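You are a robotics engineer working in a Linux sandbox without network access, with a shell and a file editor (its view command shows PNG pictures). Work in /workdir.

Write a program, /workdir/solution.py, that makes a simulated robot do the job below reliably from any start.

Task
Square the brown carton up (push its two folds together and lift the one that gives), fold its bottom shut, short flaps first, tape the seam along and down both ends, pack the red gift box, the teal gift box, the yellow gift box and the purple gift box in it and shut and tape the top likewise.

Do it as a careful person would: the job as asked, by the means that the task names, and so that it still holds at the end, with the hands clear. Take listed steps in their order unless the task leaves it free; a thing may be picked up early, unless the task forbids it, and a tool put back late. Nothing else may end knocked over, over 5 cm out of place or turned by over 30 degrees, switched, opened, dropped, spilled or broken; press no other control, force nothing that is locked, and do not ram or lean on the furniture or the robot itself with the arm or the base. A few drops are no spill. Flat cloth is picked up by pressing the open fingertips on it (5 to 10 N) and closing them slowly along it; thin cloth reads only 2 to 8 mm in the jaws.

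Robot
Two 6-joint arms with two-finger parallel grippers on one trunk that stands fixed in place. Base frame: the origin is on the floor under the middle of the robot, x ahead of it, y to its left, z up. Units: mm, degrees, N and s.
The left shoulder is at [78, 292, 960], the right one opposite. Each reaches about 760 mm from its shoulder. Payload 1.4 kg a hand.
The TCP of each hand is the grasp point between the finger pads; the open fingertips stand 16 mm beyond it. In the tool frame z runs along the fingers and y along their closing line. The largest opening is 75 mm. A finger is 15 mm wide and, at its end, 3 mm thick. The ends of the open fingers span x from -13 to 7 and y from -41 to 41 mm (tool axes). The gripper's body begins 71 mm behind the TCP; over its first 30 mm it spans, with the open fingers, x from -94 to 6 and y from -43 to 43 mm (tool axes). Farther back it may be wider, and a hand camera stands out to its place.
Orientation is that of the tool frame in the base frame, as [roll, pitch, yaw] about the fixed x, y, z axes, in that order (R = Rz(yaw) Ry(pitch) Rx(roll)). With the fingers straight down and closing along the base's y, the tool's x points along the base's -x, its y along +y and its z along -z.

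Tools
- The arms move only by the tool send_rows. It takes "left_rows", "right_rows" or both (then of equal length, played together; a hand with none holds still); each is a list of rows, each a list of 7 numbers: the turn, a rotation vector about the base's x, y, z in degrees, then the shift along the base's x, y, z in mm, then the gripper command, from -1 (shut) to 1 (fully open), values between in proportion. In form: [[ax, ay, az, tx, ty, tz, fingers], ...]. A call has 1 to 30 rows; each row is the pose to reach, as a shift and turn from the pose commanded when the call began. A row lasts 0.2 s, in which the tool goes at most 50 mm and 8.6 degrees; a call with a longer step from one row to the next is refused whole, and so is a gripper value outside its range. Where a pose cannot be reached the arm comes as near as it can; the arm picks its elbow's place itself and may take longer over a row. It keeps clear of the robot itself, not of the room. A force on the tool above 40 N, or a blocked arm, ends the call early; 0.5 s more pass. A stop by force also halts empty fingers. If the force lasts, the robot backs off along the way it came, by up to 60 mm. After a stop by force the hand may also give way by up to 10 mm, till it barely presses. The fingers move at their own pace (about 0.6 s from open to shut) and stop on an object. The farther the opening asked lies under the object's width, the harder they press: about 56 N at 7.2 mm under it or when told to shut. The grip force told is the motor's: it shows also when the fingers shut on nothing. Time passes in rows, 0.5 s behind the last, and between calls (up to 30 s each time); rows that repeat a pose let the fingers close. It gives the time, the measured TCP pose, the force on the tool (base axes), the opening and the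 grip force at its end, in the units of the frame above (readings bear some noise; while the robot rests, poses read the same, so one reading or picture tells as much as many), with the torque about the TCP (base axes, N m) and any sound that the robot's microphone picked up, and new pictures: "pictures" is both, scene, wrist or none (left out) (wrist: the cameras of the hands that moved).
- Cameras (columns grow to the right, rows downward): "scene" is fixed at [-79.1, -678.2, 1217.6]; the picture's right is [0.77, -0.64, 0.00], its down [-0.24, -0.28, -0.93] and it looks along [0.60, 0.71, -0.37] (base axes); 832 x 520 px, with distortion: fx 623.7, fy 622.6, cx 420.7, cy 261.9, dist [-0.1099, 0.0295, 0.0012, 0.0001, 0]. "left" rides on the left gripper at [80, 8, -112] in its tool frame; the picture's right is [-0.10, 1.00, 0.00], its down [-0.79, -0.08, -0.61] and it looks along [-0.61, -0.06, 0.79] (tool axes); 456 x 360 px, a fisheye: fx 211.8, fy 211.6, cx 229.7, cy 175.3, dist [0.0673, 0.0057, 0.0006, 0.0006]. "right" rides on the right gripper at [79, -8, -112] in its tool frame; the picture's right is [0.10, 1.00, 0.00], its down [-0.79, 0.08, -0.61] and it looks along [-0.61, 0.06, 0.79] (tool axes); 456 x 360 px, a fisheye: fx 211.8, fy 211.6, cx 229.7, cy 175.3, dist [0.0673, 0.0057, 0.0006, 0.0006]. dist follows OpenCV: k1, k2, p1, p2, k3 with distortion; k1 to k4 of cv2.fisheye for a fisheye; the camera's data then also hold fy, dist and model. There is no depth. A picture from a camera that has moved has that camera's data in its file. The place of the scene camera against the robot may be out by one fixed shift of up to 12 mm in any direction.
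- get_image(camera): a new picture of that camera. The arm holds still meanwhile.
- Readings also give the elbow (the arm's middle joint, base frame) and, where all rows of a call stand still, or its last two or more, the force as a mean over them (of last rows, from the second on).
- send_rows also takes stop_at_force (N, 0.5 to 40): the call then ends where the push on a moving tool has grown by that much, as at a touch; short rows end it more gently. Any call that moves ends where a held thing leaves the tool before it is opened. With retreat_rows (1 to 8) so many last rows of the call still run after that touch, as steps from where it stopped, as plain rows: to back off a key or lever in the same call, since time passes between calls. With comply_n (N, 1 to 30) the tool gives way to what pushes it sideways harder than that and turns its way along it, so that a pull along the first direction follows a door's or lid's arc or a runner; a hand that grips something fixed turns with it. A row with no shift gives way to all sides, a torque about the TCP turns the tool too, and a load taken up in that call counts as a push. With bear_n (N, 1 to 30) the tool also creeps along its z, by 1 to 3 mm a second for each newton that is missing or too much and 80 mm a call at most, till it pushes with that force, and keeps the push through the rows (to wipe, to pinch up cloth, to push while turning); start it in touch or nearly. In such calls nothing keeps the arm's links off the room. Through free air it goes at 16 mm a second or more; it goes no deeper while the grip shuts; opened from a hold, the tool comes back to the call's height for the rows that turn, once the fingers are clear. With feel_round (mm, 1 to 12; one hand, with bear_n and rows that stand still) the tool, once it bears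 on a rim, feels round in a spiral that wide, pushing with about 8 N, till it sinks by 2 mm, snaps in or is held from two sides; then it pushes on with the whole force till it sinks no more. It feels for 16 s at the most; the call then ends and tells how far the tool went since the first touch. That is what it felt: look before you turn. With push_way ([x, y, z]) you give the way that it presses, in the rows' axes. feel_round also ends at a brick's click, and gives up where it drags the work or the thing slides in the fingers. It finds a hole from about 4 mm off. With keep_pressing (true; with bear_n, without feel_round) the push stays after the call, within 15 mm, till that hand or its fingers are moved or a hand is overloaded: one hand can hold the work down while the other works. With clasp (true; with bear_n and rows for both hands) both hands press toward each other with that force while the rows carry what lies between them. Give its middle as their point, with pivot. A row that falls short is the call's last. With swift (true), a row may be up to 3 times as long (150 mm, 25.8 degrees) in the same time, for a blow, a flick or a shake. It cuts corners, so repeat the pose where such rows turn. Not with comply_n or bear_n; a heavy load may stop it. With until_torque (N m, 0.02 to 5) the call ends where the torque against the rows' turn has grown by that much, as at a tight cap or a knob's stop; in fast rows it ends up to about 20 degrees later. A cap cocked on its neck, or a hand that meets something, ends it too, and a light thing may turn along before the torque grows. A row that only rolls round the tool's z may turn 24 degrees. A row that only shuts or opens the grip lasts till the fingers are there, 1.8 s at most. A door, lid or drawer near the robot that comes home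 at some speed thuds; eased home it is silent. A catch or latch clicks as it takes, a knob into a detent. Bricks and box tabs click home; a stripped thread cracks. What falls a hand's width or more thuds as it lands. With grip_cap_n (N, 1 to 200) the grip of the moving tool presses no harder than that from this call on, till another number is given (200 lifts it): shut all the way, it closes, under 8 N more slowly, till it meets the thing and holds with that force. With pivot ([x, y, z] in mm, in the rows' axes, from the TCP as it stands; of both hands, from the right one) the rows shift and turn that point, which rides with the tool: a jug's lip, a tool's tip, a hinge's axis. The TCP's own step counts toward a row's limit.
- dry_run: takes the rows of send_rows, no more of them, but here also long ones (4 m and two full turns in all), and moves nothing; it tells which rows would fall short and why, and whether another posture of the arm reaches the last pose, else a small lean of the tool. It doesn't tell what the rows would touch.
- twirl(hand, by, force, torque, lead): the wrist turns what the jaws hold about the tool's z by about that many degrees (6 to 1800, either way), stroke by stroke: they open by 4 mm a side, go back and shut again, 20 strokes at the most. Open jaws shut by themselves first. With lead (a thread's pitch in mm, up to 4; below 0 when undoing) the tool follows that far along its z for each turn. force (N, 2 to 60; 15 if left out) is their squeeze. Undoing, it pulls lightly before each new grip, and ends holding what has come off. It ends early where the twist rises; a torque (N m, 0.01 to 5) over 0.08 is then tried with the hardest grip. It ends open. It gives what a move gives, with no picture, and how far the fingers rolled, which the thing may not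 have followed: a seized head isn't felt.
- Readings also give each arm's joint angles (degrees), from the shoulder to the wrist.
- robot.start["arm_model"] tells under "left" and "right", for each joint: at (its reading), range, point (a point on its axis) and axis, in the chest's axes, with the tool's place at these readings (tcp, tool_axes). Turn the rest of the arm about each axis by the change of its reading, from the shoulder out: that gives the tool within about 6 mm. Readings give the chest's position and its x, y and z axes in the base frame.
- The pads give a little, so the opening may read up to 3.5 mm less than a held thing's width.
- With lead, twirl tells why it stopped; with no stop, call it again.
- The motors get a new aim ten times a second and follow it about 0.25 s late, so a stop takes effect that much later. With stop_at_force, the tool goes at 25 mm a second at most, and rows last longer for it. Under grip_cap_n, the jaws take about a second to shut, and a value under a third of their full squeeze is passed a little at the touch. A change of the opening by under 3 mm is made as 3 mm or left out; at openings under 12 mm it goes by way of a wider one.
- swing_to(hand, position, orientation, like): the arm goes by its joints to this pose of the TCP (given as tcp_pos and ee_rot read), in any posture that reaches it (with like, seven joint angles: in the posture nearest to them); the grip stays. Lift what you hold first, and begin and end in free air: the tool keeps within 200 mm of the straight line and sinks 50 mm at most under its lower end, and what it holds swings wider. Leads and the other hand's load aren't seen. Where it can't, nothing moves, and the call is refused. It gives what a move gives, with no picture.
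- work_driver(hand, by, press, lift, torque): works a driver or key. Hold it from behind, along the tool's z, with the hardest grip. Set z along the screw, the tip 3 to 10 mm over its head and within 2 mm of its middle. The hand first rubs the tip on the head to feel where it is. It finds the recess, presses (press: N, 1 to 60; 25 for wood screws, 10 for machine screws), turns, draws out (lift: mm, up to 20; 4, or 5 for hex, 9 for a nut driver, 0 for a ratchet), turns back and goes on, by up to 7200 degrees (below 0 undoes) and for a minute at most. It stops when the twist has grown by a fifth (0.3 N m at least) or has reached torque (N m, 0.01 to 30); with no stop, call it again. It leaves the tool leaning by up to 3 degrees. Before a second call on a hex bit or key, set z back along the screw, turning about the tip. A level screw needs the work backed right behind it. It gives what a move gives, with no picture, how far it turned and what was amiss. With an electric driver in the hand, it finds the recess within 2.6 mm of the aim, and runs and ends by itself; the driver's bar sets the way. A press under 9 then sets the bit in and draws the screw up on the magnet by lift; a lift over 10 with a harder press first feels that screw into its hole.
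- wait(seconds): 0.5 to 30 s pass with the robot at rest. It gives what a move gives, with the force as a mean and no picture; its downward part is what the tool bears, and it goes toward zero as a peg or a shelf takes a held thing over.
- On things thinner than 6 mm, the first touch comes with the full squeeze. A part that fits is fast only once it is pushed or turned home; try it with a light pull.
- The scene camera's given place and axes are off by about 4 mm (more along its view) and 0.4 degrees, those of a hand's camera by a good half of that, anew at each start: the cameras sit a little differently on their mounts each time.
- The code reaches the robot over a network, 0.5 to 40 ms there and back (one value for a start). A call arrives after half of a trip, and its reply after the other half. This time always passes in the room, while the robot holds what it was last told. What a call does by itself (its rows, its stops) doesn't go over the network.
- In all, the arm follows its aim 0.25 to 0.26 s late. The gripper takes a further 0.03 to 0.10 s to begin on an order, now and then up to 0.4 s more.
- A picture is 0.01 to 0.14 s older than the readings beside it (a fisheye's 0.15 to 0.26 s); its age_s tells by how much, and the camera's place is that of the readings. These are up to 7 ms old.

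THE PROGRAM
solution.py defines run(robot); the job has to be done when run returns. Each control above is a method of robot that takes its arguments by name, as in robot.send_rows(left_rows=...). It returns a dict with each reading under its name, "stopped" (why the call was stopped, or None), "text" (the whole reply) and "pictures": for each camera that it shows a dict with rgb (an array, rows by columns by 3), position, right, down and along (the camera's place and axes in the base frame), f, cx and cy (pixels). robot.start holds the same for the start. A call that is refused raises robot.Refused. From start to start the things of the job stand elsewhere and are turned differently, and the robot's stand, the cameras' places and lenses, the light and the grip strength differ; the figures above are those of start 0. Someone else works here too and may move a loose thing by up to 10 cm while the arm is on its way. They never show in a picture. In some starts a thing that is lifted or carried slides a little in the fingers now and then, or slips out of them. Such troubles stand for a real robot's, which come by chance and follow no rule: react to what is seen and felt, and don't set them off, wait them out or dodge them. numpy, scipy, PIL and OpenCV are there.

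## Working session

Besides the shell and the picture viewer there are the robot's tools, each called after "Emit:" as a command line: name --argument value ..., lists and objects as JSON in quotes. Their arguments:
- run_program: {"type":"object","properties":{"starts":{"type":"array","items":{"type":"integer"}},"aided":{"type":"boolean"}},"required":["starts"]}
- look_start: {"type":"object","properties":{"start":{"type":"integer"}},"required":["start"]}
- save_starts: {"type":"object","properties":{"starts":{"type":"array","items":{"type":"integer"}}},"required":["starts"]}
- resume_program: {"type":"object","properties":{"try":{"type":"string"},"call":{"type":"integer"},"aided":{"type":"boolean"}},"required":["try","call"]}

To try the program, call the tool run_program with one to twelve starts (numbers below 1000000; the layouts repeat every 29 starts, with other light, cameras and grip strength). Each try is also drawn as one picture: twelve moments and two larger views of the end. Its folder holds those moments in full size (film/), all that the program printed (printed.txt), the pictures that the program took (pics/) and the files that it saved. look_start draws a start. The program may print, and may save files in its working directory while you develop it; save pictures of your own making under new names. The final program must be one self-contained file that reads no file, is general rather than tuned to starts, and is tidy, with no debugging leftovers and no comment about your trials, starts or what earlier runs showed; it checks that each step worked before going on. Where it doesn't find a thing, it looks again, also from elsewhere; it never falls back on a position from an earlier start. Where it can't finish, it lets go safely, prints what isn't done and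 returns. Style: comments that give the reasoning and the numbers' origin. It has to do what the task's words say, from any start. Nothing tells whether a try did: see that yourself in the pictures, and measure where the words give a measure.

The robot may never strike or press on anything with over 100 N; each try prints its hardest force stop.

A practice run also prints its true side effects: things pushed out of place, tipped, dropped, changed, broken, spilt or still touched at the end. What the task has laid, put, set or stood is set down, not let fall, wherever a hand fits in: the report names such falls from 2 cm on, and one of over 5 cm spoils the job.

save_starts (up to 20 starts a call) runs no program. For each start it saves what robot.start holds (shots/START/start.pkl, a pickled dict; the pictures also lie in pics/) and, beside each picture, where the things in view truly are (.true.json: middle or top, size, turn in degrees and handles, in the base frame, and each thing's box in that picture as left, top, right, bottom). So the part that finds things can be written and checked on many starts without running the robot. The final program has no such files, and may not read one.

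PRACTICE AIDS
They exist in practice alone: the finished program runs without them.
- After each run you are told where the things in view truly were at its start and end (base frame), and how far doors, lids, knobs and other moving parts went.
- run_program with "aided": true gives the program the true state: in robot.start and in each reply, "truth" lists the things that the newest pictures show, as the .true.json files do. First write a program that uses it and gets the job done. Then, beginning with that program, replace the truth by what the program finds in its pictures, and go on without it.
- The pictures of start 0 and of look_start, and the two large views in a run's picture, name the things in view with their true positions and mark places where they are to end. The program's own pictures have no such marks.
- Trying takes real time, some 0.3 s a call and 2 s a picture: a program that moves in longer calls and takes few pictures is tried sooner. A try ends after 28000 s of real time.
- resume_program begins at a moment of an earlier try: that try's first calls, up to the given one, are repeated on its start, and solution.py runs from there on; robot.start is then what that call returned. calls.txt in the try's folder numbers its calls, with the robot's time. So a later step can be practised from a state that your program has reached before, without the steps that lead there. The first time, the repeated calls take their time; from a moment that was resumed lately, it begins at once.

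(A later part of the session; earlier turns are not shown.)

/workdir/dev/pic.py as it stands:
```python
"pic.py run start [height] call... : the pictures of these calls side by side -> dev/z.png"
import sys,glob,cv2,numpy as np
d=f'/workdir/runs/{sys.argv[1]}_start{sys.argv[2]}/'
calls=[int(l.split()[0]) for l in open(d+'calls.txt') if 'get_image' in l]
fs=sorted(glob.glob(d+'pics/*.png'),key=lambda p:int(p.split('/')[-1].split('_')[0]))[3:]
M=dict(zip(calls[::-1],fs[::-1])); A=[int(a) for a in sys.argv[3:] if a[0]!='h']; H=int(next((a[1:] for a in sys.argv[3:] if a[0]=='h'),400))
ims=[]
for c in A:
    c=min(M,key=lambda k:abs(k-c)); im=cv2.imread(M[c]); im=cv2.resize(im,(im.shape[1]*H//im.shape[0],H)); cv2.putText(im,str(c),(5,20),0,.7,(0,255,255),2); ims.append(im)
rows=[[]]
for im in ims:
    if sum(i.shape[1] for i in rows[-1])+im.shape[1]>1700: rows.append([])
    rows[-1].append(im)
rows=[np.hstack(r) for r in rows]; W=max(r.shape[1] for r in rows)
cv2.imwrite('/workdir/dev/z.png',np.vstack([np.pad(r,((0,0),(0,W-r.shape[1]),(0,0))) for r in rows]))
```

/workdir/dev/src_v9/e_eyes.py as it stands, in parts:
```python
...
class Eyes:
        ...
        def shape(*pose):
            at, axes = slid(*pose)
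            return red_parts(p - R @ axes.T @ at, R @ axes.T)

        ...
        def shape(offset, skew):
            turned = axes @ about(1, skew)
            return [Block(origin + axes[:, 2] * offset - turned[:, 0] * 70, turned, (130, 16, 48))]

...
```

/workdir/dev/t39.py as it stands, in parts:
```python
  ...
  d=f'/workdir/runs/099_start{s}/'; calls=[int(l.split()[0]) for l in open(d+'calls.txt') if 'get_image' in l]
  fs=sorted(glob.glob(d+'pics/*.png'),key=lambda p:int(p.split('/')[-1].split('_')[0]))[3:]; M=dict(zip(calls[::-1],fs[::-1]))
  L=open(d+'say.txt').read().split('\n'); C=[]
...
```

View /workdir/dev/z.png

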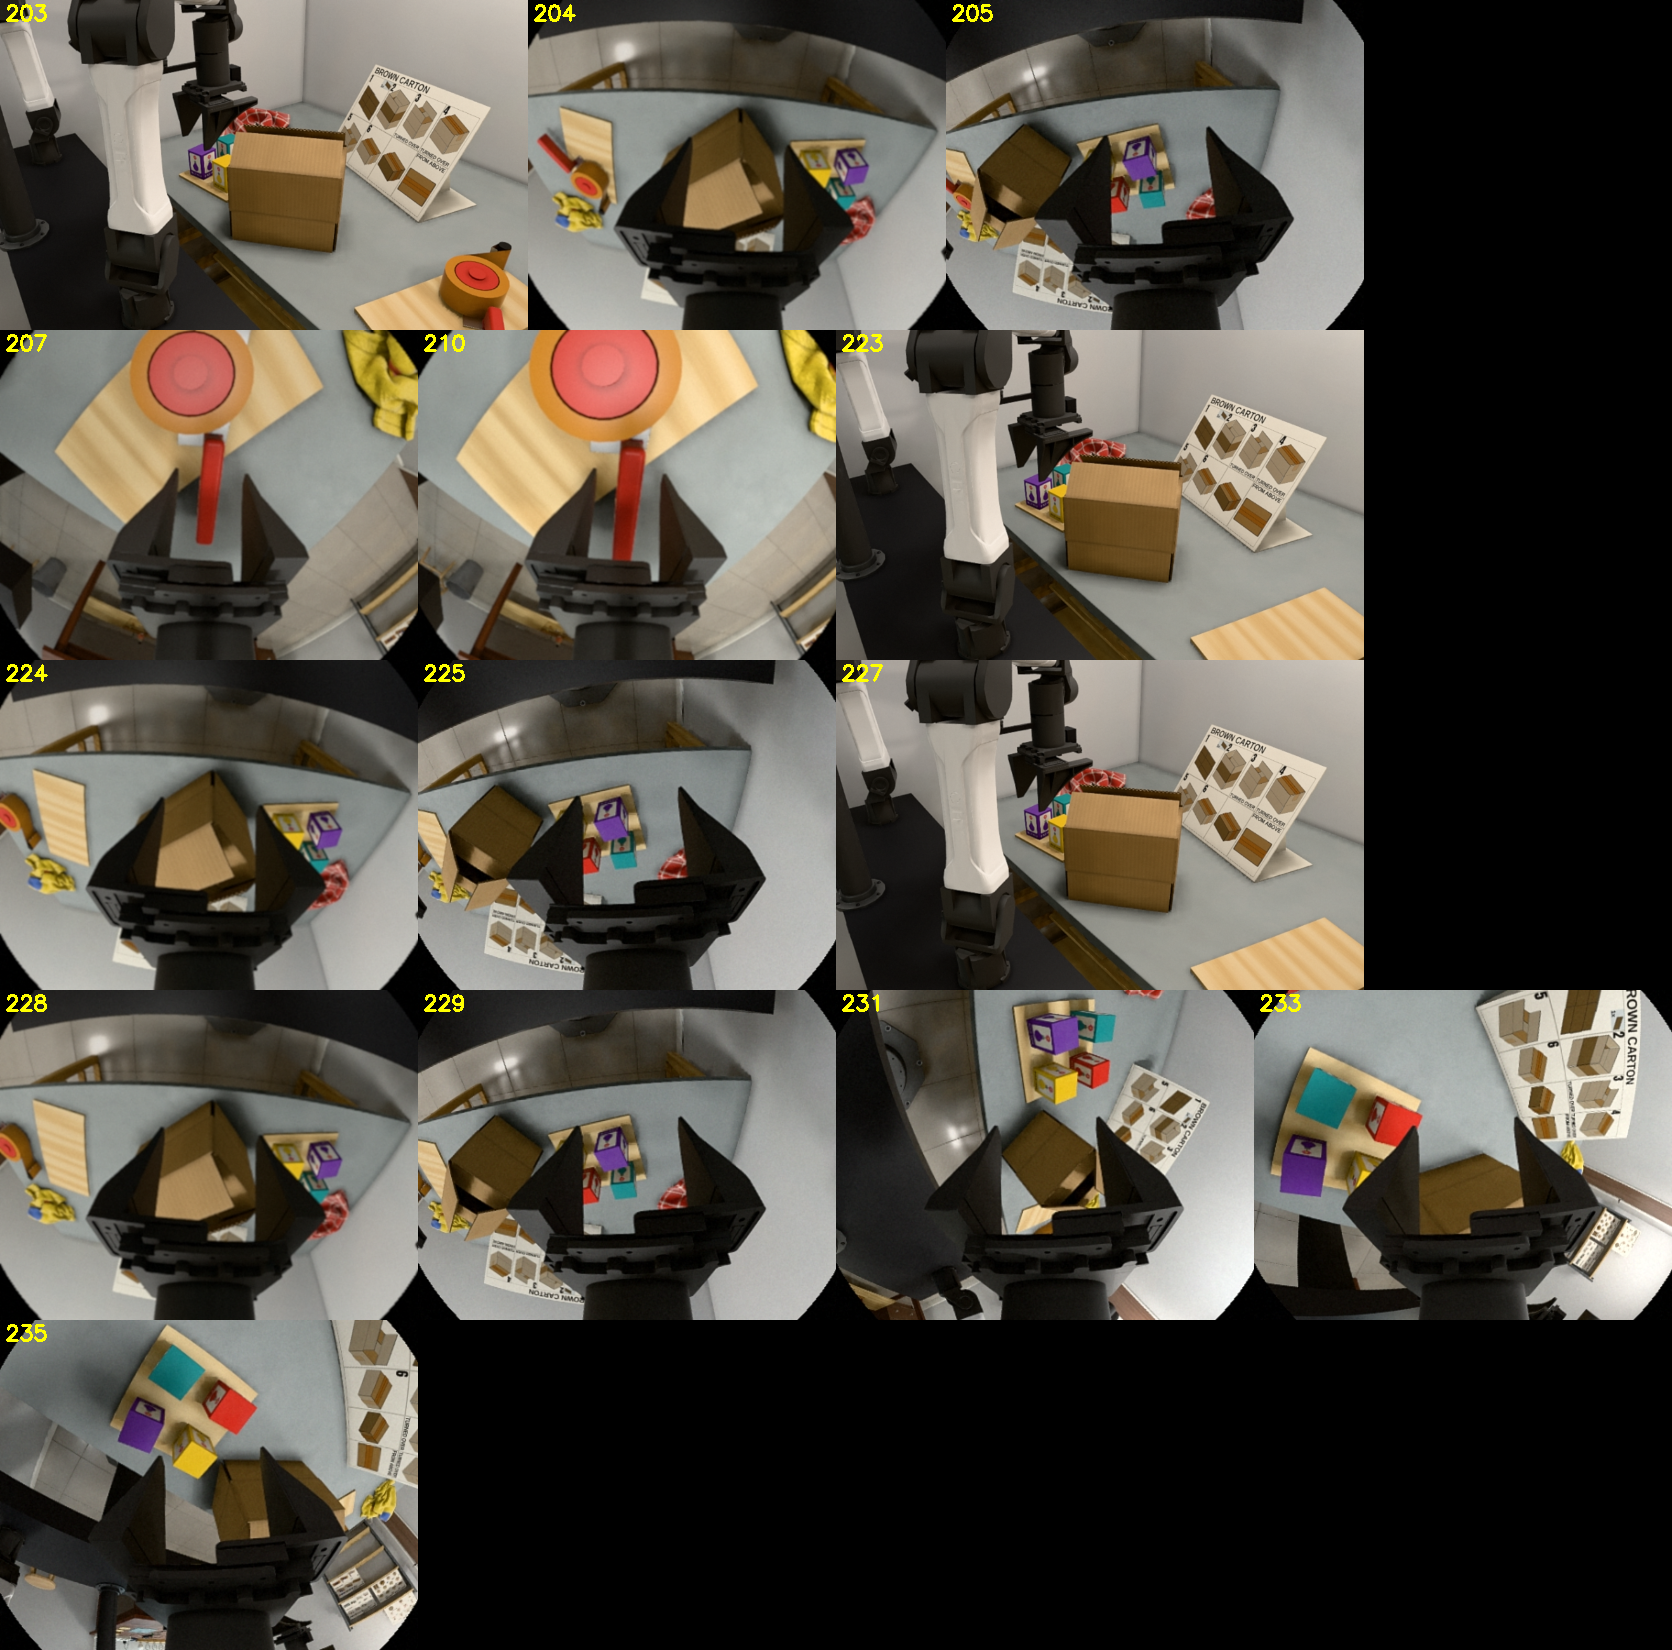

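```bash
cd /workdir && grep -v "# DEV$" src/e_eyes.py
```

```text
# ---------------------------------------------------------------- finding the things

PARK = {"left": Way(np.array([250, 230, 990.0]), DOWN, 75), "right": Way(np.array([250, -110, 990.0]), DOWN, 75)}
ASIDE = {"left": Way(np.array([240, 335, 985.0]), DOWN), "right": Way(np.array([250, -360, 990.0]), DOWN)}

# Postures from which the hand's camera sees the middle of the table. They lie as far apart in
# every joint as can be, so that the pictures tell the joints' offsets apart.
SURVEY = {"left": [(59, -18, 124, 50, 118, -30), (23, 27, 87, 29, 85, -105), (21, 37, 56, 79, 84, -107), (62, 71, 29, 71, 160, -98),
                   (63, 29, 107, -8, 109, 108), (8, 25, 124, -25, 32, 104), (-6, 62, 51, 77, 15, 70), (-8, -6, 129, 34, 25, 82)],
          "right": [(-10, -12, 110, 70, 85, -20), (-34, -11, 114, 64, 69, -109), (-23, 39, 64, 76, 72, -80), (45, 42, 84, 36, 159, -99),
                    (65, 35, 72, 79, 135, -95), (51, -15, 129, 44, 115, 105), (14, 25, 102, 41, 52, 97), (-32, 44, 95, 23, 10, 104)]}
# Where things may be that haven't been seen: up to 100 mm over the table, and higher at its back.
UNSEEN = [Block((700, 0, TABLE), np.eye(3), (1000, 3000, 200)), Block((800, -130, 860), np.eye(3), (330, 700, 260))]
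BOARDS = {"gift": (200, 200), "tape": (329, 159)}


# The shapes as pictures show them: the dark rims of flat things are lost in their shadows, and a gift's edges are rounded.

def flat_shape(x, y, yaw):
    return Carton.lying(x, y, yaw, FLAT).faces()


def gift_shape(x, y, yaw, z, tipped):
    return gift_blocks(Place(np.array([x, y, z]), yaw, tipped), GIFT - 1.4)


def red_parts(origin, axes):
    """Of the gun: the hub's disc, as six crossed strips, and the handle."""
    hub = [Block(origin + axes @ (ROLL + [0, 1.5, 24.5]), axes @ yawed(a), (75.5, 20.2, 1)) for a in range(0, 180, 30)]
    return hub + [Block(origin + axes @ [-229, 32, -2], axes, (126, 19, 30))]


def gun_shape(x, y, yaw, z, _):
    return red_parts(*gun_frame(Place(np.array([x, y, z]), yaw)))


def loose_thing(name, place):
    """A gift or the gun, to be fitted."""
    shape, colour = (gun_shape, "red") if name == "gun" else (gift_shape, name)
    return Thing(shape, colour, (*place.foot[:2], place.yaw, place.foot[2], place.tipped), (15, 15, 10, 0, 0))


def place_of(thing):
    x, y, yaw, z, tipped = thing.pose.value
    return Place(np.array([x, y, z]), yaw, tipped)


def card_shape(x, y, yaw):
    """The card with the instructions: an A3 sheet that leans back."""
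    axes = yawed(yaw) @ about(1, 30)
    return [Block(np.array([x, y, TABLE + 5]) + axes[:, 2] * 148.5, axes, (3, 420, 297))]


def board_shape(name):
    return lambda x, y, yaw: [Block((x, y, ON_BOARD - 0.75), yawed(yaw), (*BOARDS[name], 1.5))]


def board_block(name, x, y, yaw):
    return Block((x, y, TABLE + 4), yawed(yaw), (*BOARDS[name], 8))


def facing(views, x, y, span, count=4):
    """The pictures that show this part of the table best."""
    spots = np.array([(x + a * span[0], y + b * span[1], TABLE + 40) for a in np.linspace(-1, 1, 7) for b in np.linspace(-1, 1, 7)])
    return sorted(views, key=lambda v: -(sample(v.usable, v.project(spots)) * v.lens["f"] ** 0.5 / norm(spots - v.position)).sum())[:count]


def locate(views, thing, tries, others=(), free=()):
    """Seeks a thing in ever wider (span, turns, step) until it is found."""
    start = thing.pose.value.copy()
    for span, turns, step in tries:
        thing.pose = Guess(start, thing.pose.spread)
        search(facing(views, *start[:2], span), thing, span, turns, step)
        refine(facing(views, *thing.pose.value[:2], (50, 50), 5), [thing], [thing.pose, *free], others)
        if thing.found():
            return True
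    return False


class Eyes:
    """Knows where the things are."""

    def __init__(self, robot, arms):
        self.robot, self.arms = robot, arms
        pictures = robot.start["pictures"]
        self.cameras = {h: Camera(pictures[h], arms[h], TOLD[h].forward(arms.reading(h))) for h in SIDE}
        self.cameras["scene"] = Camera(pictures["scene"])
        self.places = {}  # of the gun and the gifts, while they are on the table
        self.missing = set()  # those of them that have been dropped, or were not where they should be
        self.boards, self.card, self.edge = {}, [], None  # what else is on the table, and the x of its front edge
        self.views = []  # of the last look at the carton

    def blocks(self, but_for=None):
        loose = [(gun_blocks if name == "gun" else gift_blocks)(place) for name, place in self.places.items() if name != but_for]
        return sum(loose, [*self.boards.values(), *self.card])

    def take(self, name, of_held=False):
        arms, camera = self.arms, self.cameras[name]
        picture, joints = self.robot.get_image(camera=name)["pictures"][name], None
        if camera.arm:  # the picture's own pose is newer than the last readings
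            position, axes = told_pose(picture)
            R = axes @ camera.axes.T
            since = TOLD[name].inverse(position - R @ camera.position, R)[0] - arms.reading(name)
            joints = arms.joints(name) - arms[name].offset.value + since
        balls = np.vstack([arms.body(h) if h == name and not of_held else arms[h].body(arms.joints(h), arms.width(h)) for h in SIDE])
        return View(camera, picture, joints, balls[balls[:, 2] < ALOFT] + [0, 0, 0, 3])

    def tour(self, blocks):
        """Pictures from those of the survey's postures that the blocks leave free; the first and the last are the fixed camera's."""
        arms = self.arms
        arms.travel(PARK, blocks)
        views = [self.take(name) for name in ("scene", "right", "left")]
        for h in SIDE:
            for q in np.array(SURVEY[h], float):
                if clearance(arms.body(h, q, 75), blocks) > 10:
                    arms.travel({h: Way(*arms[h].forward(q), 75, point=ZERO), OTHER[h]: ASIDE[OTHER[h]]}, blocks)
                    views.append(self.take(h))
        arms.travel(PARK, blocks)
        return views + [self.take("scene")]

    def survey(self):
        """Calibrates arms and cameras on the flat carton, then finds everything else; returns the carton."""
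        missing = ["flat carton"]
        for _ in range(3):
            views = self.tour(ROOM + UNSEEN)
            flat = Thing(flat_shape, "brown", (480, -110, -60))
            if not any(locate([v], flat, [((150, 170), range(-88, 90, 4), 10)], free=[v.camera.error]) for v in views[:3]):
                continue
            after = Thing(flat_shape, "brown", flat.pose.value)
            refine(views[-1:], [after], [after.pose])
            if after.found() and norm(after.pose.value - flat.pose.value) < 4 or not after.sought:  # nobody has moved it meanwhile
                missing = self.study(views[:-1], flat)
                if not missing:
                    return Carton.lying(*flat.pose.value, FLAT)
        raise Trouble("not to be seen: " + ", ".join(missing))

    def study(self, views, flat):
        """Returns the names of the things that it doesn't find."""
        calibration = [g for camera in self.cameras.values() for g in camera.guesses()] + [v.stray for v in views]
        for doubt in 1, 0.3:
            for view in views[1:]:
                align(view, [flat], doubt)
            refine(views, [flat], [flat.pose, *calibration], reaches=(8, 6, 4))

        # Each search starts on the side of the table where the thing is laid out, and then widens.
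        left, right = Place(np.array([500, 150, ON_BOARD]), 0), Place(np.array([580, -480, ON_BOARD]), 0)
        things = {name: loose_thing(name, right if name == "gun" else left) for name in (*GIFTS, "gun")}
        for span, name in product([(200, 180), (200, 180), (260, 600)], GIFTS):  # the second time it is known which gift hides which
            if not things[name].found():
                others = [b for other in GIFTS if other != name and things[other].fit > 0.25 for b in things[other].blocks()]
                things[name] = loose_thing(name, left)
                locate(views, things[name], [(span, range(0, 90, 18), 7)], others)
        locate(views, things["gun"], [((180, 150), range(-24, 25, 6), 8), ((260, 300), range(-180, 180, 8), 8)])
        if not all(t.found() for t in things.values()):
            return [name for name, t in things.items() if not t.found()]
        x, y, yaw = things["gun"].pose.value[:3]
        things["tape"] = Thing(board_shape("tape"), "brown", (x - 36 * cosd(yaw), y - 36 * sind(yaw), yaw))
        things["gift"] = Thing(board_shape("gift"), "brown", (*np.mean([things[name].pose.value[:2] for name in GIFTS], 0), 0))
        things["card"] = Thing(card_shape, "white", (780, -130, 0))
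        gun = gun_blocks(place_of(things["gun"]))
        tall = gun + [b for name in GIFTS for b in things[name].blocks()]
        locate(views, things["tape"], [((40, 40), range(-12, 13, 4), 8), ((130, 130), range(-32, 33, 4), 8)], tall)
        locate(views, things["gift"], [((60, 60), range(0, 90, 5), 8), ((160, 160), range(0, 90, 5), 8)], tall)
        locate(views, things["card"], [((170, 240), range(-24, 25, 4), 12)], tall)

        sharp = [flat] + [things[name] for name in (*GIFTS, *BOARDS)]
        refine(views, sharp, [t.pose for t in sharp] + calibration, gun, (5, 3, 3))
        refine(views, [things["gun"]], [things["gun"].pose], reaches=(4, 3))
        # A low fixed camera sees the boards' rims, which mislead it: so it is fitted once more without them.
        refine(views[:1], [flat] + [things[name] for name in (*GIFTS, "gun")], [views[0].camera.error], reaches=(14, 10, 6, 3))
        self.places = {name: place_of(things[name]) for name in (*GIFTS, "gun")}
        self.boards = {name: board_block(name, *things[name].pose.value) for name in BOARDS}
        self.card = things["card"].blocks()
        self.edge = self.table_edge(views, flat)
        return []

    def table_edge(self, views, flat):
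        """The front edge runs along y, where the table's grey ends most sharply."""
        x, y = np.meshgrid(np.arange(520, 180, -4.0), np.arange(-700, 380, 8.0), indexing="ij")
        spots = np.stack([x, y, np.full_like(x, TABLE)], -1)
        bare = clearance(dots(spots)[:, :, None], self.blocks() + flat.blocks()) > 12
        weights = [sample(v.usable, v.project(spots)) * bare for v in views]
        grey = sum(w * v.colour("grey", v.project(spots)) for v, w in zip(views, weights)).sum(1) / (sum(weights).sum(1) + 1e-6)
        return x[np.convolve(grey, [-1] * 4 + [1] * 4, "valid").argmax() + 4, 0] + 2

    def ground(self, place):
        """The place at the height of what is under it."""
        x, y, _ = place.foot
        on_board = clearance(np.array([(x, y, TABLE + 4, 0)]), self.boards.values()) < 0
        return place._replace(foot=np.array([x, y, ON_BOARD if on_board else TABLE]))

    def carton_thing(self, box, spread):
        return Thing(lambda *pose: box.posed(*pose).faces(), "brown", box.pose(), spread)

    def find_carton(self, views, guesses):
        """The guess that fits best, put where the pictures show it; the first guess is the likeliest."""
        best = (0, None)
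        for attempt in ((28, 28), range(-9, 10, 3), 7), ((150, 150), range(-88, 90, 6), 10):
            for k, guess in enumerate(guesses):
                thing = self.carton_thing(guess, (15, 15, 8, *guess.looseness()))
                locate(views, thing, [attempt], self.blocks(), [v.stray for v in views])
                best = max(best, (thing.fit * (thing.seen > 40) - 0.04 * (k > 0), guess.posed(*thing.pose.value)), key=lambda b: b[0])
            if best[0] > 0.7:
                break
        return best[1] if best[0] > 0.5 else None

    def find_loose(self, views, name, box):
        """Sees whether a gift or the gun is in its place, or else near it. What is hidden is taken to be there still."""
        place, others, missing = self.places[name], box.blocks() + self.blocks(name), name in self.missing

        def fitted(thing):
            near = facing(views, *thing.pose.value[:2], (50, 50), 6)
            refine(near, [thing], [thing.pose] + [v.stray for v in near], others, (6, 3))
            return thing

        best = fitted(loose_thing(name, place))
        if missing or best.fit < 0.5 and best.sought > 25:
            # The old place has the benefit of the doubt, and so has a gift that stands.
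            shapes = [(0, range(-90, 91, 6), 0)] if name == "gun" else [(0, range(-45, 45, 15), 0), (90, range(-90, 90, 15), 0.15)]
            bar = best.fit + (0.05 if missing else 0.25)
            for tipped, turns, handicap in shapes if missing else shapes[:1]:
                thing = loose_thing(name, place._replace(tipped=tipped))
                locate(views, thing, [((150, 150), turns, 6)], others)
                thing.pose.value[3] = thing.pose.mean[3] = self.ground(place_of(thing)).foot[2]
                if fitted(thing).found() and thing.fit - handicap > bar:
                    best, bar = thing, thing.fit - handicap
        if best.found() and (missing or best.fit > 0.6 and apart(*place[:2], *place_of(best)[:2]) > 18):
            self.places[name] = place_of(best)
            self.missing.discard(name)

    def look(self, guesses):
        """Finds the carton and sees to the other things: from where the hands are, and from all round if one is missing."""
        views = self.views = [self.take(name) for name in ("scene", "right", "left")]
        box = self.find_carton(views, guesses)
        if not box or self.missing:
            views = self.tour(ROOM + UNSEEN + self.blocks() + [guess.hull(FLAP) for guess in ([box] if box else guesses)])
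            box = box or self.find_carton(views, guesses)
        if not box:
            raise Trouble("the carton is not to be seen")
        for name in self.places:
            self.find_loose(views, name, box)
        if self.missing:
            raise Trouble("not to be seen: " + ", ".join(self.missing))
        return box

    def close_look(self, h, name, box):
        """The place of a gift or the gun as the hand over it sees it."""
        thing = loose_thing(name, self.places[name])
        refine([self.take(h)], [thing], [thing.pose], box.blocks() + self.blocks(name))
        if thing.sought > 15:
            if thing.fit < 0.4 or norm(thing.pose.value - thing.pose.mean) > 18:
                self.missing.add(name)
                raise Trouble(f"not where it was: {name}")
            self.places[name] = place_of(thing)
        return self.places[name]

    def sight(self, hands, box):
        """A close look at the carton, which corrects these hands' places against it."""
        views = self.views = [self.take(h) for h in hands]
        for view in views:
            view.stray.spread[:] = np.repeat([0.25, 3.5], 3)
        thing = self.carton_thing(box, (0, 0, 0.5, *np.divide(box.looseness(), 4)))
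        refine(views, [thing], [thing.pose] + [v.stray for v in views], self.blocks(), (8, 5, 3))
        if thing.sought > 30 and thing.fit < 0.5:
            raise Trouble("the carton is not where it was")
        for h, view in zip(hands, views):
            self.arms.nudge[h] = view.stray.value[3:]

    def gun_in_hand(self, grip):
        """What has become of this grip, if the hand's camera sees it: the gun can slide between the pads, and its weight can turn it."""
        view = self.take("right", of_held=True)
        p, R = self.arms["right"].forward(view.joints + self.arms["right"].offset.value)
        slid = lambda x, y, z, pivot: (grip[0] + [x, y, z], about(1, -pivot) @ grip[1])

        def shape(*pose):
            at, axes = slid(*pose)
            return red_parts(p - R @ axes.T @ at, R @ axes.T)

        def score(pose):
            points, normals = rim(view, shape(*pose))
            return view.contrast("hub", points - 5 * normals, points + 5 * normals) if len(points) else 0

        gun = Thing(shape, "hub", max(product(range(-24, 25, 8), [0], range(0, 33, 8), range(-6, 49, 6)), key=score), (8, 2, 8, 6))
        refine([view], [gun], [gun.pose], reaches=(12, 8, 5, 3, 3))
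        return slid(*gun.pose.value) if gun.found() and gun.fit > 0.6 else None

    def band_offset(self, origin, axes, box):
        """How far along its axis the held gun's roller is from where it is thought to be.

        The last sight, along the seam, shows the band of tape that runs from the roller to the roll."""
        def shape(offset, skew):
            turned = axes @ about(1, skew)
            return [Block(origin + axes[:, 2] * offset - turned[:, 0] * 70, turned, (130, 16, 48))]

        band = Thing(shape, "tape", (0, 0), (10, 3))
        refine(self.views, [band], [band.pose], box.blocks(), (12, 8, 4, 3))
        return band.pose.value[0] * (band.seen > 10)

    def slot_is_empty(self, h, name, top, box):
        """Whether this hand's camera has a clear view of where the gift's top should be, and doesn't see its colour there."""
        view = self.take(h)
        spots = np.array([top + box.axes @ [u, n, 0] for u, n in product(range(-24, 25, 6), repeat=2)])
        uv, rays = view.project(spots), spots - view.position
        clear = sample(view.usable, uv) * (hits(view.position, unit(rays), box.blocks()) > norm(rays))
        return clear.mean() > 0.5 and clear @ view.colour(name, uv) < 0.05 * clear.sum()

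    def seam_is_bare(self, box):
        """Whether the last look shows most of the seam without tape, which is twice as far from grey as the card beside it."""
        spots = np.array([[box.point(u, n, 6) for n in (-10, 10, -50, 50)] for u in range(-96, 97, 32)])
        best = np.zeros(len(spots))
        for view in self.views:
            chroma, usable = (sample(image, view.project(spots)) for image in (view.chroma, view.usable))
            best = np.maximum(best, chroma[:, :2].sum(1) / (chroma[:, 2:].sum(1) + 1e-6) * (usable.min(1) > 0.9))
        return ((0 < best) & (best < 1.15)).sum() > 4
```

```bash
cd /workdir && grep -v "# DEV$" src/b_motion.py
```

```text
# ---------------------------------------------------------------- moving the arms

# Where a hand is to be: its tool point `point` at `at`, turned as R, with the jaws `opening` mm
# apart (None: as they are), pushing with `force`.
Way = namedtuple("Way", "at R opening force point", defaults=(None, ZERO, TIP))
# What a hand holds: its width in the jaws, and, in the tool frame, its balls and its weight's centre.
Held = namedtuple("Held", "width balls centre weight", defaults=(ZERO, 0.0))
NOTHING = Held(0, np.zeros((0, 4)))
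PLATE = Block((50, 0, 865), np.eye(3), (250, 870, 90))  # it carries the arms
ROOM = [Block((700, 0, TABLE - 100), np.eye(3), (1000, 3000, 200)), PLATE,
        Block((400, 530, 1000), np.eye(3), (2000, 200, 2000))]  # the room's left wall
MAX_LAG = (84, 16.5)  # a hand that trails its aim by over 100 mm or 20 degrees counts as blocked


def together(moments):
    """[{hand: way}, ...] -> {hand: [way, ...]}"""
    return {h: [m[h] for m in moments] for h in moments[0]}


class Arms:
    """Moves the hands in true coordinates.

    The joints are springs, so a push is made by aiming each joint beyond its place by torque over
    stiffness. What friction and sag leave over is learnt from the readings as the move goes on."""

    def __init__(self, robot):
        self.robot, self.reply = robot, robot.start
        self.model = {h: Arm(h, tilt=-1.2) for h in SIDE}
        self.nudge = {h: ZERO for h in SIDE}  # true place minus the model's, from a close look in this posture
        self.opening = {h: self.reply[h + "_opening"] for h in SIDE}
        self.heard = ""
        self.sent, self.way, self.learnt, self.held = {}, {}, {}, dict.fromkeys(SIDE, NOTHING)
        for h in SIDE:
            self.take_stock(h)

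    def __getitem__(self, h):
        return self.model[h]

    def reading(self, h):
        R = Rotation.from_euler("xyz", self.reply[h + "_ee_rot"], degrees=True).as_matrix()
        return TOLD[h].inverse(np.array(self.reply[h + "_tcp_pos"]), R)[0]

    def joints(self, h):
        read, way = self.reading(h), self.way[h]
        q = read + self[h].beyond(read, self.torque(h, read, way.point, way.force))
        q[0] -= 0.15 * np.tanh((self.sent[h][0] - read[0]) / 0.2)  # no weight takes up the first joint's play
        return q

    def pose(self, h):
        p, R = self[h].forward(self.joints(h))
        return p + self.nudge[h], R

    def at(self, h):
        p, R = self.pose(h)
        return p + R @ self.way[h].point

    def width(self, h):
        return self.reply[h + "_opening"]

    def body(self, h, q=None, opening=None):
        return self[h].body(self.joints(h) if q is None else q, self.width(h) if opening is None else opening, [self.held[h].balls])

    def along(self, h, ways):
        """The arm's bodies at all these ways, as one."""
        joints = [self.solve(h, way)[0] for way in ways]
        return np.concatenate([self[h].body(q, way.opening or self.opening[h], [self.held[h].balls], self[h].lag(q, way.point, way.force))
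                               for q, way in zip(joints, ways)])

    def solve(self, h, way):
        return self[h].inverse(way.at - way.R @ way.point - self.nudge[h], way.R)

    def take_stock(self, h):
        self.sent[h], self.learnt[h], self.way[h] = self.reading(h), np.zeros(6), Way(ZERO, DOWN)
        self.way[h] = Way(*self.pose(h), point=ZERO)

    def torque(self, h, q, point, force):
        held = self.held[h]
        return self[h].jacobian(q, point)[:, :3] @ force + self[h].jacobian(q, held.centre)[:, 2] * held.weight

    def push(self, h):
        """The force with which the tool point presses, from the joints' lag, weighted by their friction."""
        q, point = self.joints(h), self.way[h].point
        torque = np.radians(self.sent[h] - self.reading(h)) * STIFFNESS - self.torque(h, q, point, ZERO)
        return np.linalg.lstsq(self[h].jacobian(q, point)[:, :3] / STIFFNESS[:, None], torque / STIFFNESS, rcond=None)[0]

    def command(self, h, way):
        q, margin = self.solve(h, way)
        if margin < -8:
            raise Trouble(f"a place is out of the {h} hand's reach")
        torque = self.torque(h, q, way.point, way.force)
        lag = np.degrees(torque / STIFFNESS) + self.learnt[h]
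        twist = np.radians(lag) @ self[h].jacobian(q, ZERO)
        lag /= max(1, norm(twist[:3]) * 1000 / MAX_LAG[0], np.degrees(norm(twist[3:])) / MAX_LAG[1])
        return np.clip(q - self[h].beyond(q, torque) + lag, LOW + 1, HIGH - 1)

    def take(self, reply):
        self.reply = reply
        self.heard += str(reply.get("heard", ""))

    def listen(self):
        """The sounds since this was last asked."""
        heard, self.heard = self.heard, ""
        return heard

    def lost(self, h):
        return self.width(h) < 0.6 * self.held[h].width - 1

    def play(self, tracks, **options):
        """Send {hand: rows of six joint angles and the opening}."""
        for first in range(0, max(map(len, tracks.values())), 30):
            rows = {}
            for h, track in tracks.items():
                part = track[first:first + 30]
                (p0, R0), (p, R) = TOLD[h].forward(self.sent[h]), TOLD[h].forward(part[:, :6])
                rows[h + "_rows"] = np.c_[rotvec(R @ R0.T), p - p0, np.clip(part[:, 6] / 37.5 - 1, -1, 1)].tolist()
                self.sent[h], self.opening[h] = part[-1, :6], part[-1, 6]
            try:
                self.take(self.robot.send_rows(**rows, pictures="none", **options))
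                reason = self.reply["stopped"] or next((key for key in self.reply if "out of reach" in key), None)
            except self.robot.Refused as refusal:
                reason = f"refused: {refusal}"
            if reason:
                self.regain()
                raise Trouble(f"a move was cut short: {reason}")
            if any(map(self.lost, SIDE)):
                raise Trouble("a thing has slipped out of the fingers")

    def regain(self):
        """Rows count from the robot's own aim, which a stop changes; swing_to sets it to a known one."""
        for h in SIDE:
            self.take_stock(h)
        for h in SIDE:
            p, R = TOLD[h].forward(self.sent[h])
            try:
                self.take(self.robot.swing_to(hand=h, position=p.tolist(), like=np.insert(self.sent[h], 2, 0).tolist(),
                                              orientation=Rotation.from_matrix(R).as_euler("xyz", degrees=True).tolist()))
            except self.robot.Refused:
                continue

    def rows_between(self, h, a, b, pace):
        (p0, R0), (p1, R1) = TOLD[h].forward(a), TOLD[h].forward(b)
        return int(max(norm(p1 - p0) / pace, norm(rotvec(R1 @ R0.T)) / min(pace / 2, 6.5), np.abs(b - a).max() / 9)) + 1

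    def go(self, paths, pace=15, learn=0.0, free=None, slack=14, dwell=1, **options):
        """Straight moves through {hand: way or list of ways}, `pace` mm a row.

        Afterwards the share `learn` of the miss is added to later aims, except along free[hand],
        the direction in which the thing touched sets the place. Friction alone leaves some 5 mm:
        a miss of over `slack` means that something is in the way."""
        paths = {h: [w] if isinstance(w, Way) else w for h, w in paths.items()}
        tracks = {h: [] for h in paths}
        last = {h: self.sent[h] for h in paths}
        for goals in zip(*paths.values()):
            goals = dict(zip(paths, goals))
            count = max(self.rows_between(h, last[h], self.command(h, w), pace) for h, w in goals.items())
            for h, b in goals.items():
                a = self.way[h]
                a = a._replace(at=a.at + a.R @ (b.point - a.point), point=b.point)
                jump, spin = last[h] - self.command(h, a), rotvec(b.R @ a.R.T)
                if b.opening is not None:
                    self.opening[h] = b.opening
                for f in np.arange(1, count + 1) / count:
                    way = b._replace(at=a.at + f * (b.at - a.at), R=turn(f * spin) @ a.R, force=a.force + f * (b.force - a.force))
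                    last[h] = self.command(h, way) + (1 - f) * jump
                    tracks[h].append([*last[h], self.opening[h]])
                self.way[h] = b
        self.play({h: np.array(t + t[-1:] * dwell) for h, t in tracks.items()}, **options)
        for h in paths if learn else ():
            way, normal = self.way[h], (free or {}).get(h, ZERO)
            miss = way.at - self.at(h)
            miss = miss - normal * (miss @ normal)
            ahead = unit(way.force + 1e-9) * min(0, miss @ unit(way.force + 1e-9)) * way.force.any()  # what is pushed gave way early
            if norm(miss - ahead) > slack:
                raise Trouble(f"something is in the {h} hand's way")
            miss = np.r_[miss / 1000, np.radians(rotvec(way.R @ self.pose(h)[1].T))]
            step = np.linalg.solve(self[h].jacobian(self.joints(h), way.point).T, miss)
            self.learnt[h] = np.clip(self.learnt[h] + learn * np.degrees(step), -9, 9)

    def settle(self, paths, within=2.0, **options):
        """Go, and correct until the hands are where they should be."""
        for _ in range(3):
            self.go(paths, learn=0.85, **options)
            paths = {h: self.way[h] for h in paths}
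            if max(norm(w.at - self.at(h)) for h, w in paths.items()) < within:
                break

    def grip(self, ways, widths, force):
        """Shut the jaws, and make sure that what they have is as thick as it should be."""
        self.go({h: w._replace(opening=0) for h, w in ways.items()}, dwell=9, grip_cap_n=force)
        if not all(widths[0] < self.width(h) < widths[1] for h in ways):
            raise Trouble("a grip has missed")

    def back_off(self, h, blocks, most):
        """Draw a hand away from what it touches, by the way that leaves it the most room."""
        way, other = self.way[h], self.body(OTHER[h])

        def room(goal):
            q, margins = zip(*(self.solve(h, way._replace(at=between(way.at, goal, f))) for f in (0.3, 0.6, 1)))
            balls = self.body(h, np.array(q))
            return clearance(balls, blocks).sum() - shortfall(gap(balls, other), 30).sum() / 5 - 10 * shortfall(min(margins), 2)

        directions = [unit(between(Z, aside, f) + 1e-6) for aside in (-way.R[:, 2], -SIDE[h] * Y) for f in (0, 0.5, 1)]
        self.go({h: way._replace(at=max((way.at + d * most * f for f in (0.2, 0.6, 1) for d in directions), key=room))}, pace=10)

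    def rise(self, blocks):
        """Lift both hands together till they are clear of the blocks: straight up, or by the shoulder where the arm can't do that."""
        paths = {h: [self.way[h]] for h in SIDE}
        for _ in range(8):
            joints = {h: self.solve(h, path[-1])[0] for h, path in paths.items()}
            if min(clearance(self.body(h, q), blocks) for h, q in joints.items()) > 15:
                break
            for h, path in paths.items():
                way = path[-1]._replace(at=path[-1].at + 22 * Z)
                p, R = self[h].forward(joints[h] - [0, 3, 0, 0, 0, 0])
                path.append(way if self.solve(h, way)[1] > 4 else Way(p + self.nudge[h], R, point=ZERO))
        self.go(paths, pace=12)

    def relax(self, *hands):
        for h in hands or SIDE:
            self.learnt[h] = np.zeros(6)

    def wait(self, seconds):
        self.take(self.robot.wait(seconds=seconds))

    def route(self, h, a, b, opening, blocks, other):
        """A path in joint space by two random via points: (cost, least room, its joints)."""
        rng, f = np.random.default_rng(0), np.linspace(0, 1, 9)[1:, None]

        def judge(vias):
            knots = np.concatenate([np.broadcast_to(a, vias[:, :1].shape), vias, np.broadcast_to(b, vias[:, :1].shape)], 1)
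            q = (knots[:, :-1, None] + f * np.diff(knots, axis=1)[:, :, None]).reshape(len(vias), -1, 6)
            balls = self.body(h, q, opening)
            room = np.minimum(clearance(balls, blocks), gap(balls, other) - 10)
            stride = np.abs(np.diff(knots, axis=1) * [1, 1, 1, 0.6, 0.6, 0.5]).max(-1)
            cost = ((shortfall(room, 30) / 60 + shortfall(room, 8) + 1) * np.repeat(stride + 3, 8, 1)).sum(1)
            k = cost.argmin()
            return cost[k], room[k].min(), vias[k], knots[k], room[k]

        straight = a + np.outer([1 / 3, 2 / 3], b - a)
        raised = [np.array([a, b]) + [0, -lift, 0, 0, 0, 0] for lift in (6, 12, 20, 30)]
        best = judge(straight[None])
        if best[1] < 25:
            best = judge(np.clip([straight, *raised], LOW + 4, HIGH - 4))
            for spread in (16, 12, 8, 6, 4, 25, 12, 6):
                if spread == 25 and best[1] > 8:
                    break
                noise = rng.normal(0, spread, (40, 2, 6)) * (np.arange(40) > 0)[:, None, None]
                best = judge(np.clip(best[2] + noise, LOW + 4, HIGH - 4))
        return best[0], best[1] - min(max(best[4][-1], 0), self.room(h, a, opening, blocks, other), 6), best[3]

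    def room(self, h, q, opening, blocks, other):
        balls = self.body(h, q, opening)
        return min(clearance(balls, blocks), gap(balls, other) - 10)

    def travel(self, goals, blocks, pace=42):
        """Free moves to {hand: way} that keep clear of the blocks and of the other arm."""
        self.relax(*goals)
        self.nudge.update(dict.fromkeys(goals, ZERO))
        start = {h: self.joints(h) for h in SIDE}
        end = {h: np.clip(self.solve(h, w)[0], LOW + 2, HIGH - 2) for h, w in goals.items()}
        wide = {h: self.width(h) if w.opening is None else w.opening for h, w in goals.items()}
        plans = []
        for order in {tuple(goals), tuple(goals)[::-1]} if len(goals) > 1 else [tuple(goals)]:
            now, plan = dict(start), {}
            for h in order:
                plan[h] = self.route(h, start[h], end[h], wide[h], blocks, self.body(OTHER[h], now[OTHER[h]]))
                now[h] = end[h]
            plans.append(plan)
        plan = min(plans, key=lambda p: (sum(r[0] for r in p.values()), tuple(p)))
        if min(r[1] for r in plan.values()) < -4:
            raise Trouble("no free way for the hands")
        tracks = {}
        for h, (_, _, knots) in plan.items():
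            self.way[h] = goals[h]
            knots = [self.sent[h]] + [self.command(h, Way(*self[h].forward(q), point=ZERO)) for q in (*knots[1:3], end[h])]
            legs = [np.linspace(a, b, self.rows_along(h, a, b, pace) + 1)[1:] for a, b in zip(knots, knots[1:])]
            opening = self.opening[h] if goals[h].opening is None else goals[h].opening
            pause = 3 if opening < self.opening[h] - 5 else 0  # the jaws shut before they set off
            track = np.vstack(knots[:1] * pause + legs + [knots[-1]])
            tracks[h] = np.c_[track, np.full(len(track), opening)]
        if len(tracks) == 2:  # both at once where that keeps them apart too
            count = max(map(len, tracks.values()))
            both = {h: t[np.minimum(np.arange(count), len(t) - 1)] for h, t in tracks.items()}
            apart = gap(*(self.body(h, t[:, :6] + self[h].offset.value, wide[h]) for h, t in both.items()))
            if apart.min() > min(40, apart[0] - 1, apart[-1] - 1):
                return self.play(both)
        for h, track in tracks.items():
            self.play({h: track})

    def rows_along(self, h, a, b, pace):
        p, R = TOLD[h].forward(np.linspace(a, b, 9))
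        spin = norm(rotvec(R[1:] @ np.swapaxes(R[:-1], 1, 2))).max()
        return int(8 * max(norm(np.diff(p, axis=0)).max() / pace, spin / min(pace / 4, 8))) + 1
```

```bash
cd /workdir && python3 dev/pic.py 102 292 h400 243 245 247 249 252 254 256 259 261
```

```text
(no output)
```

View /workdir/dev/z.png

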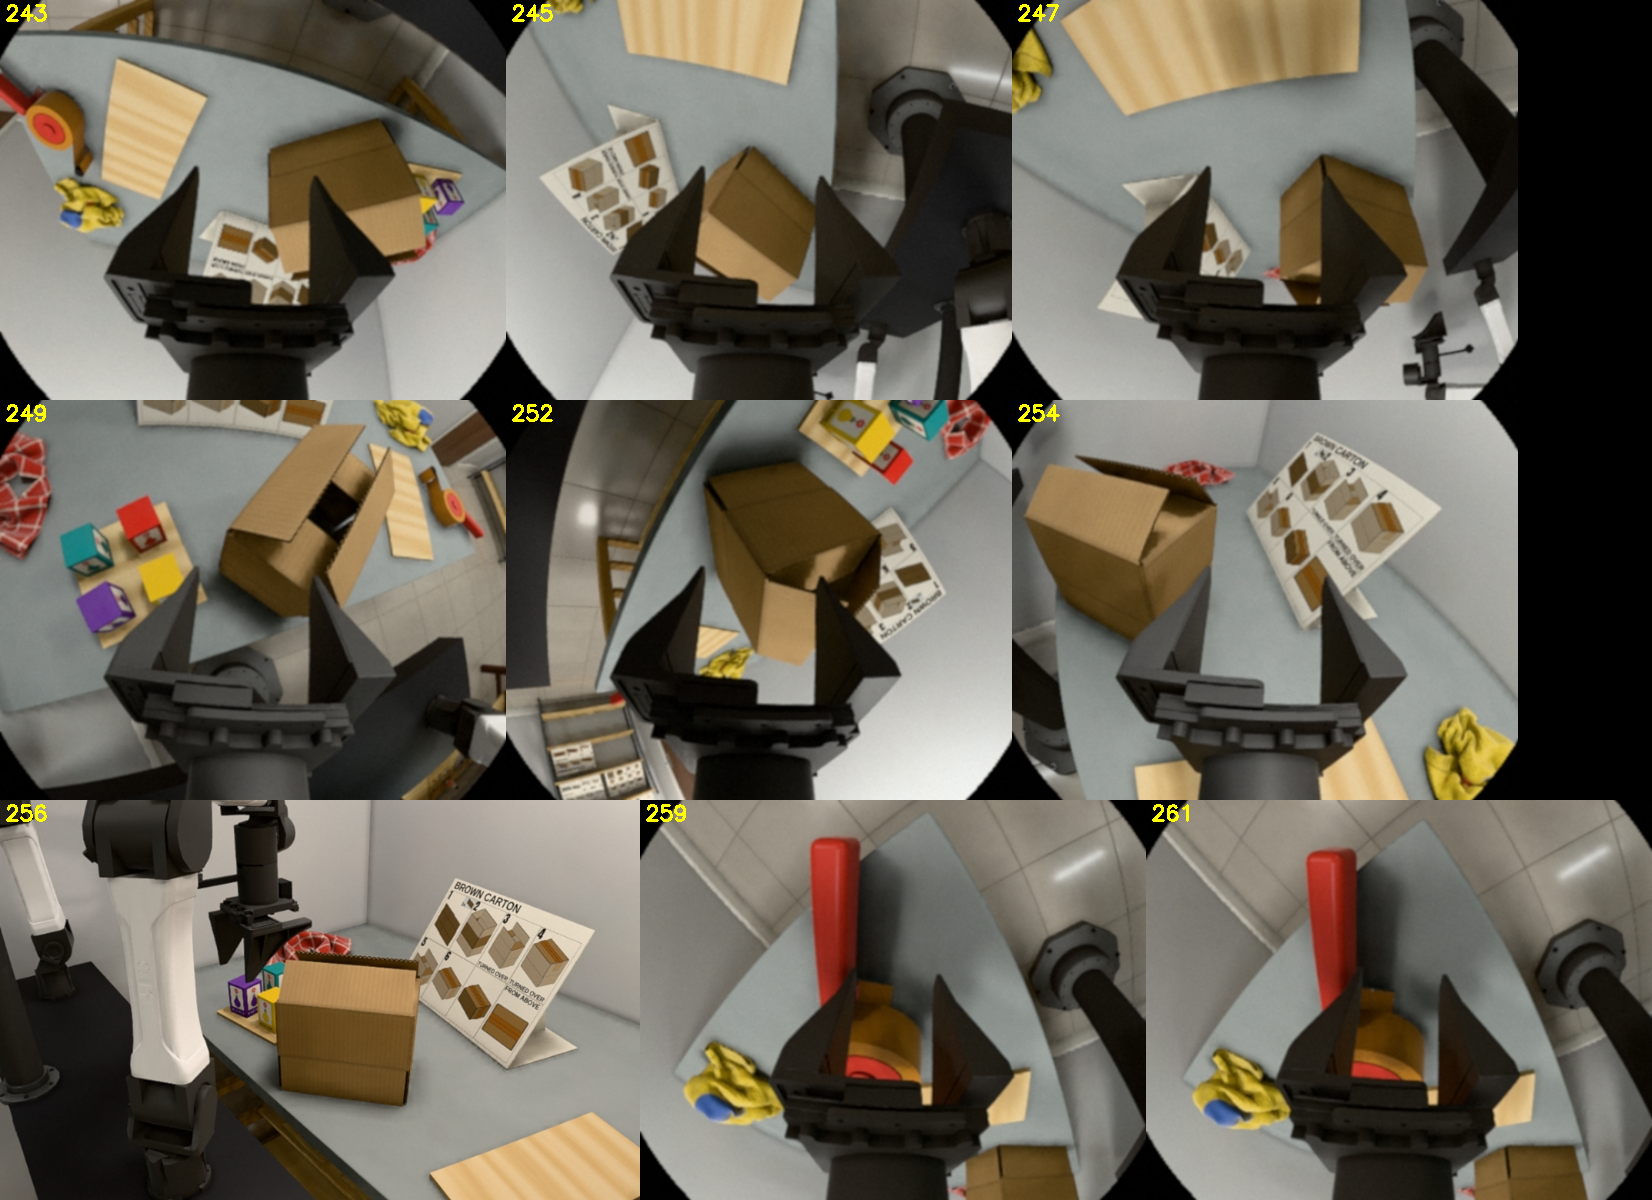

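```bash
cd /workdir && ls runs/102_start290/film && python3 - <<'E'
import cv2,numpy as np,glob
rows=[]
for s in (290,291,293,294,295,296,297,298,299):
    d=f'runs/102_start{s}/'
    fs=sorted(glob.glob(d+'pics/*.png'),key=lambda p:int(p.split('/')[-1].split('_')[0]))
    sc=[f for f in fs if 'scene' in f][-1]; le=[f for f in fs if 'left' in f][-1]; ri=[f for f in fs if 'right' in f][-1]
    ims=[cv2.imread(f) for f in (sc,le)]
    ims=[cv2.resize(i,(i.shape[1]*300//i.shape[0],300)) for i in ims]
    r=np.hstack(ims); cv2.putText(r,str(s),(5,22),0,.8,(0,255,255),2); rows.append(r)
rows.append(np.zeros_like(rows[0]))
cv2.imwrite('dev/z.png',np.vstack([np.hstack(rows[i:i+2]) for i in range(0,10,2)]))
E
```

```text
00_0s.png
01_49s.png
02_133s.png
03_200s.png
04_292s.png
05_483s.png
06_571s.png
07_699s.png
08_798s.png
09_938s.png
10_1149s.png
11_1172s.png
```

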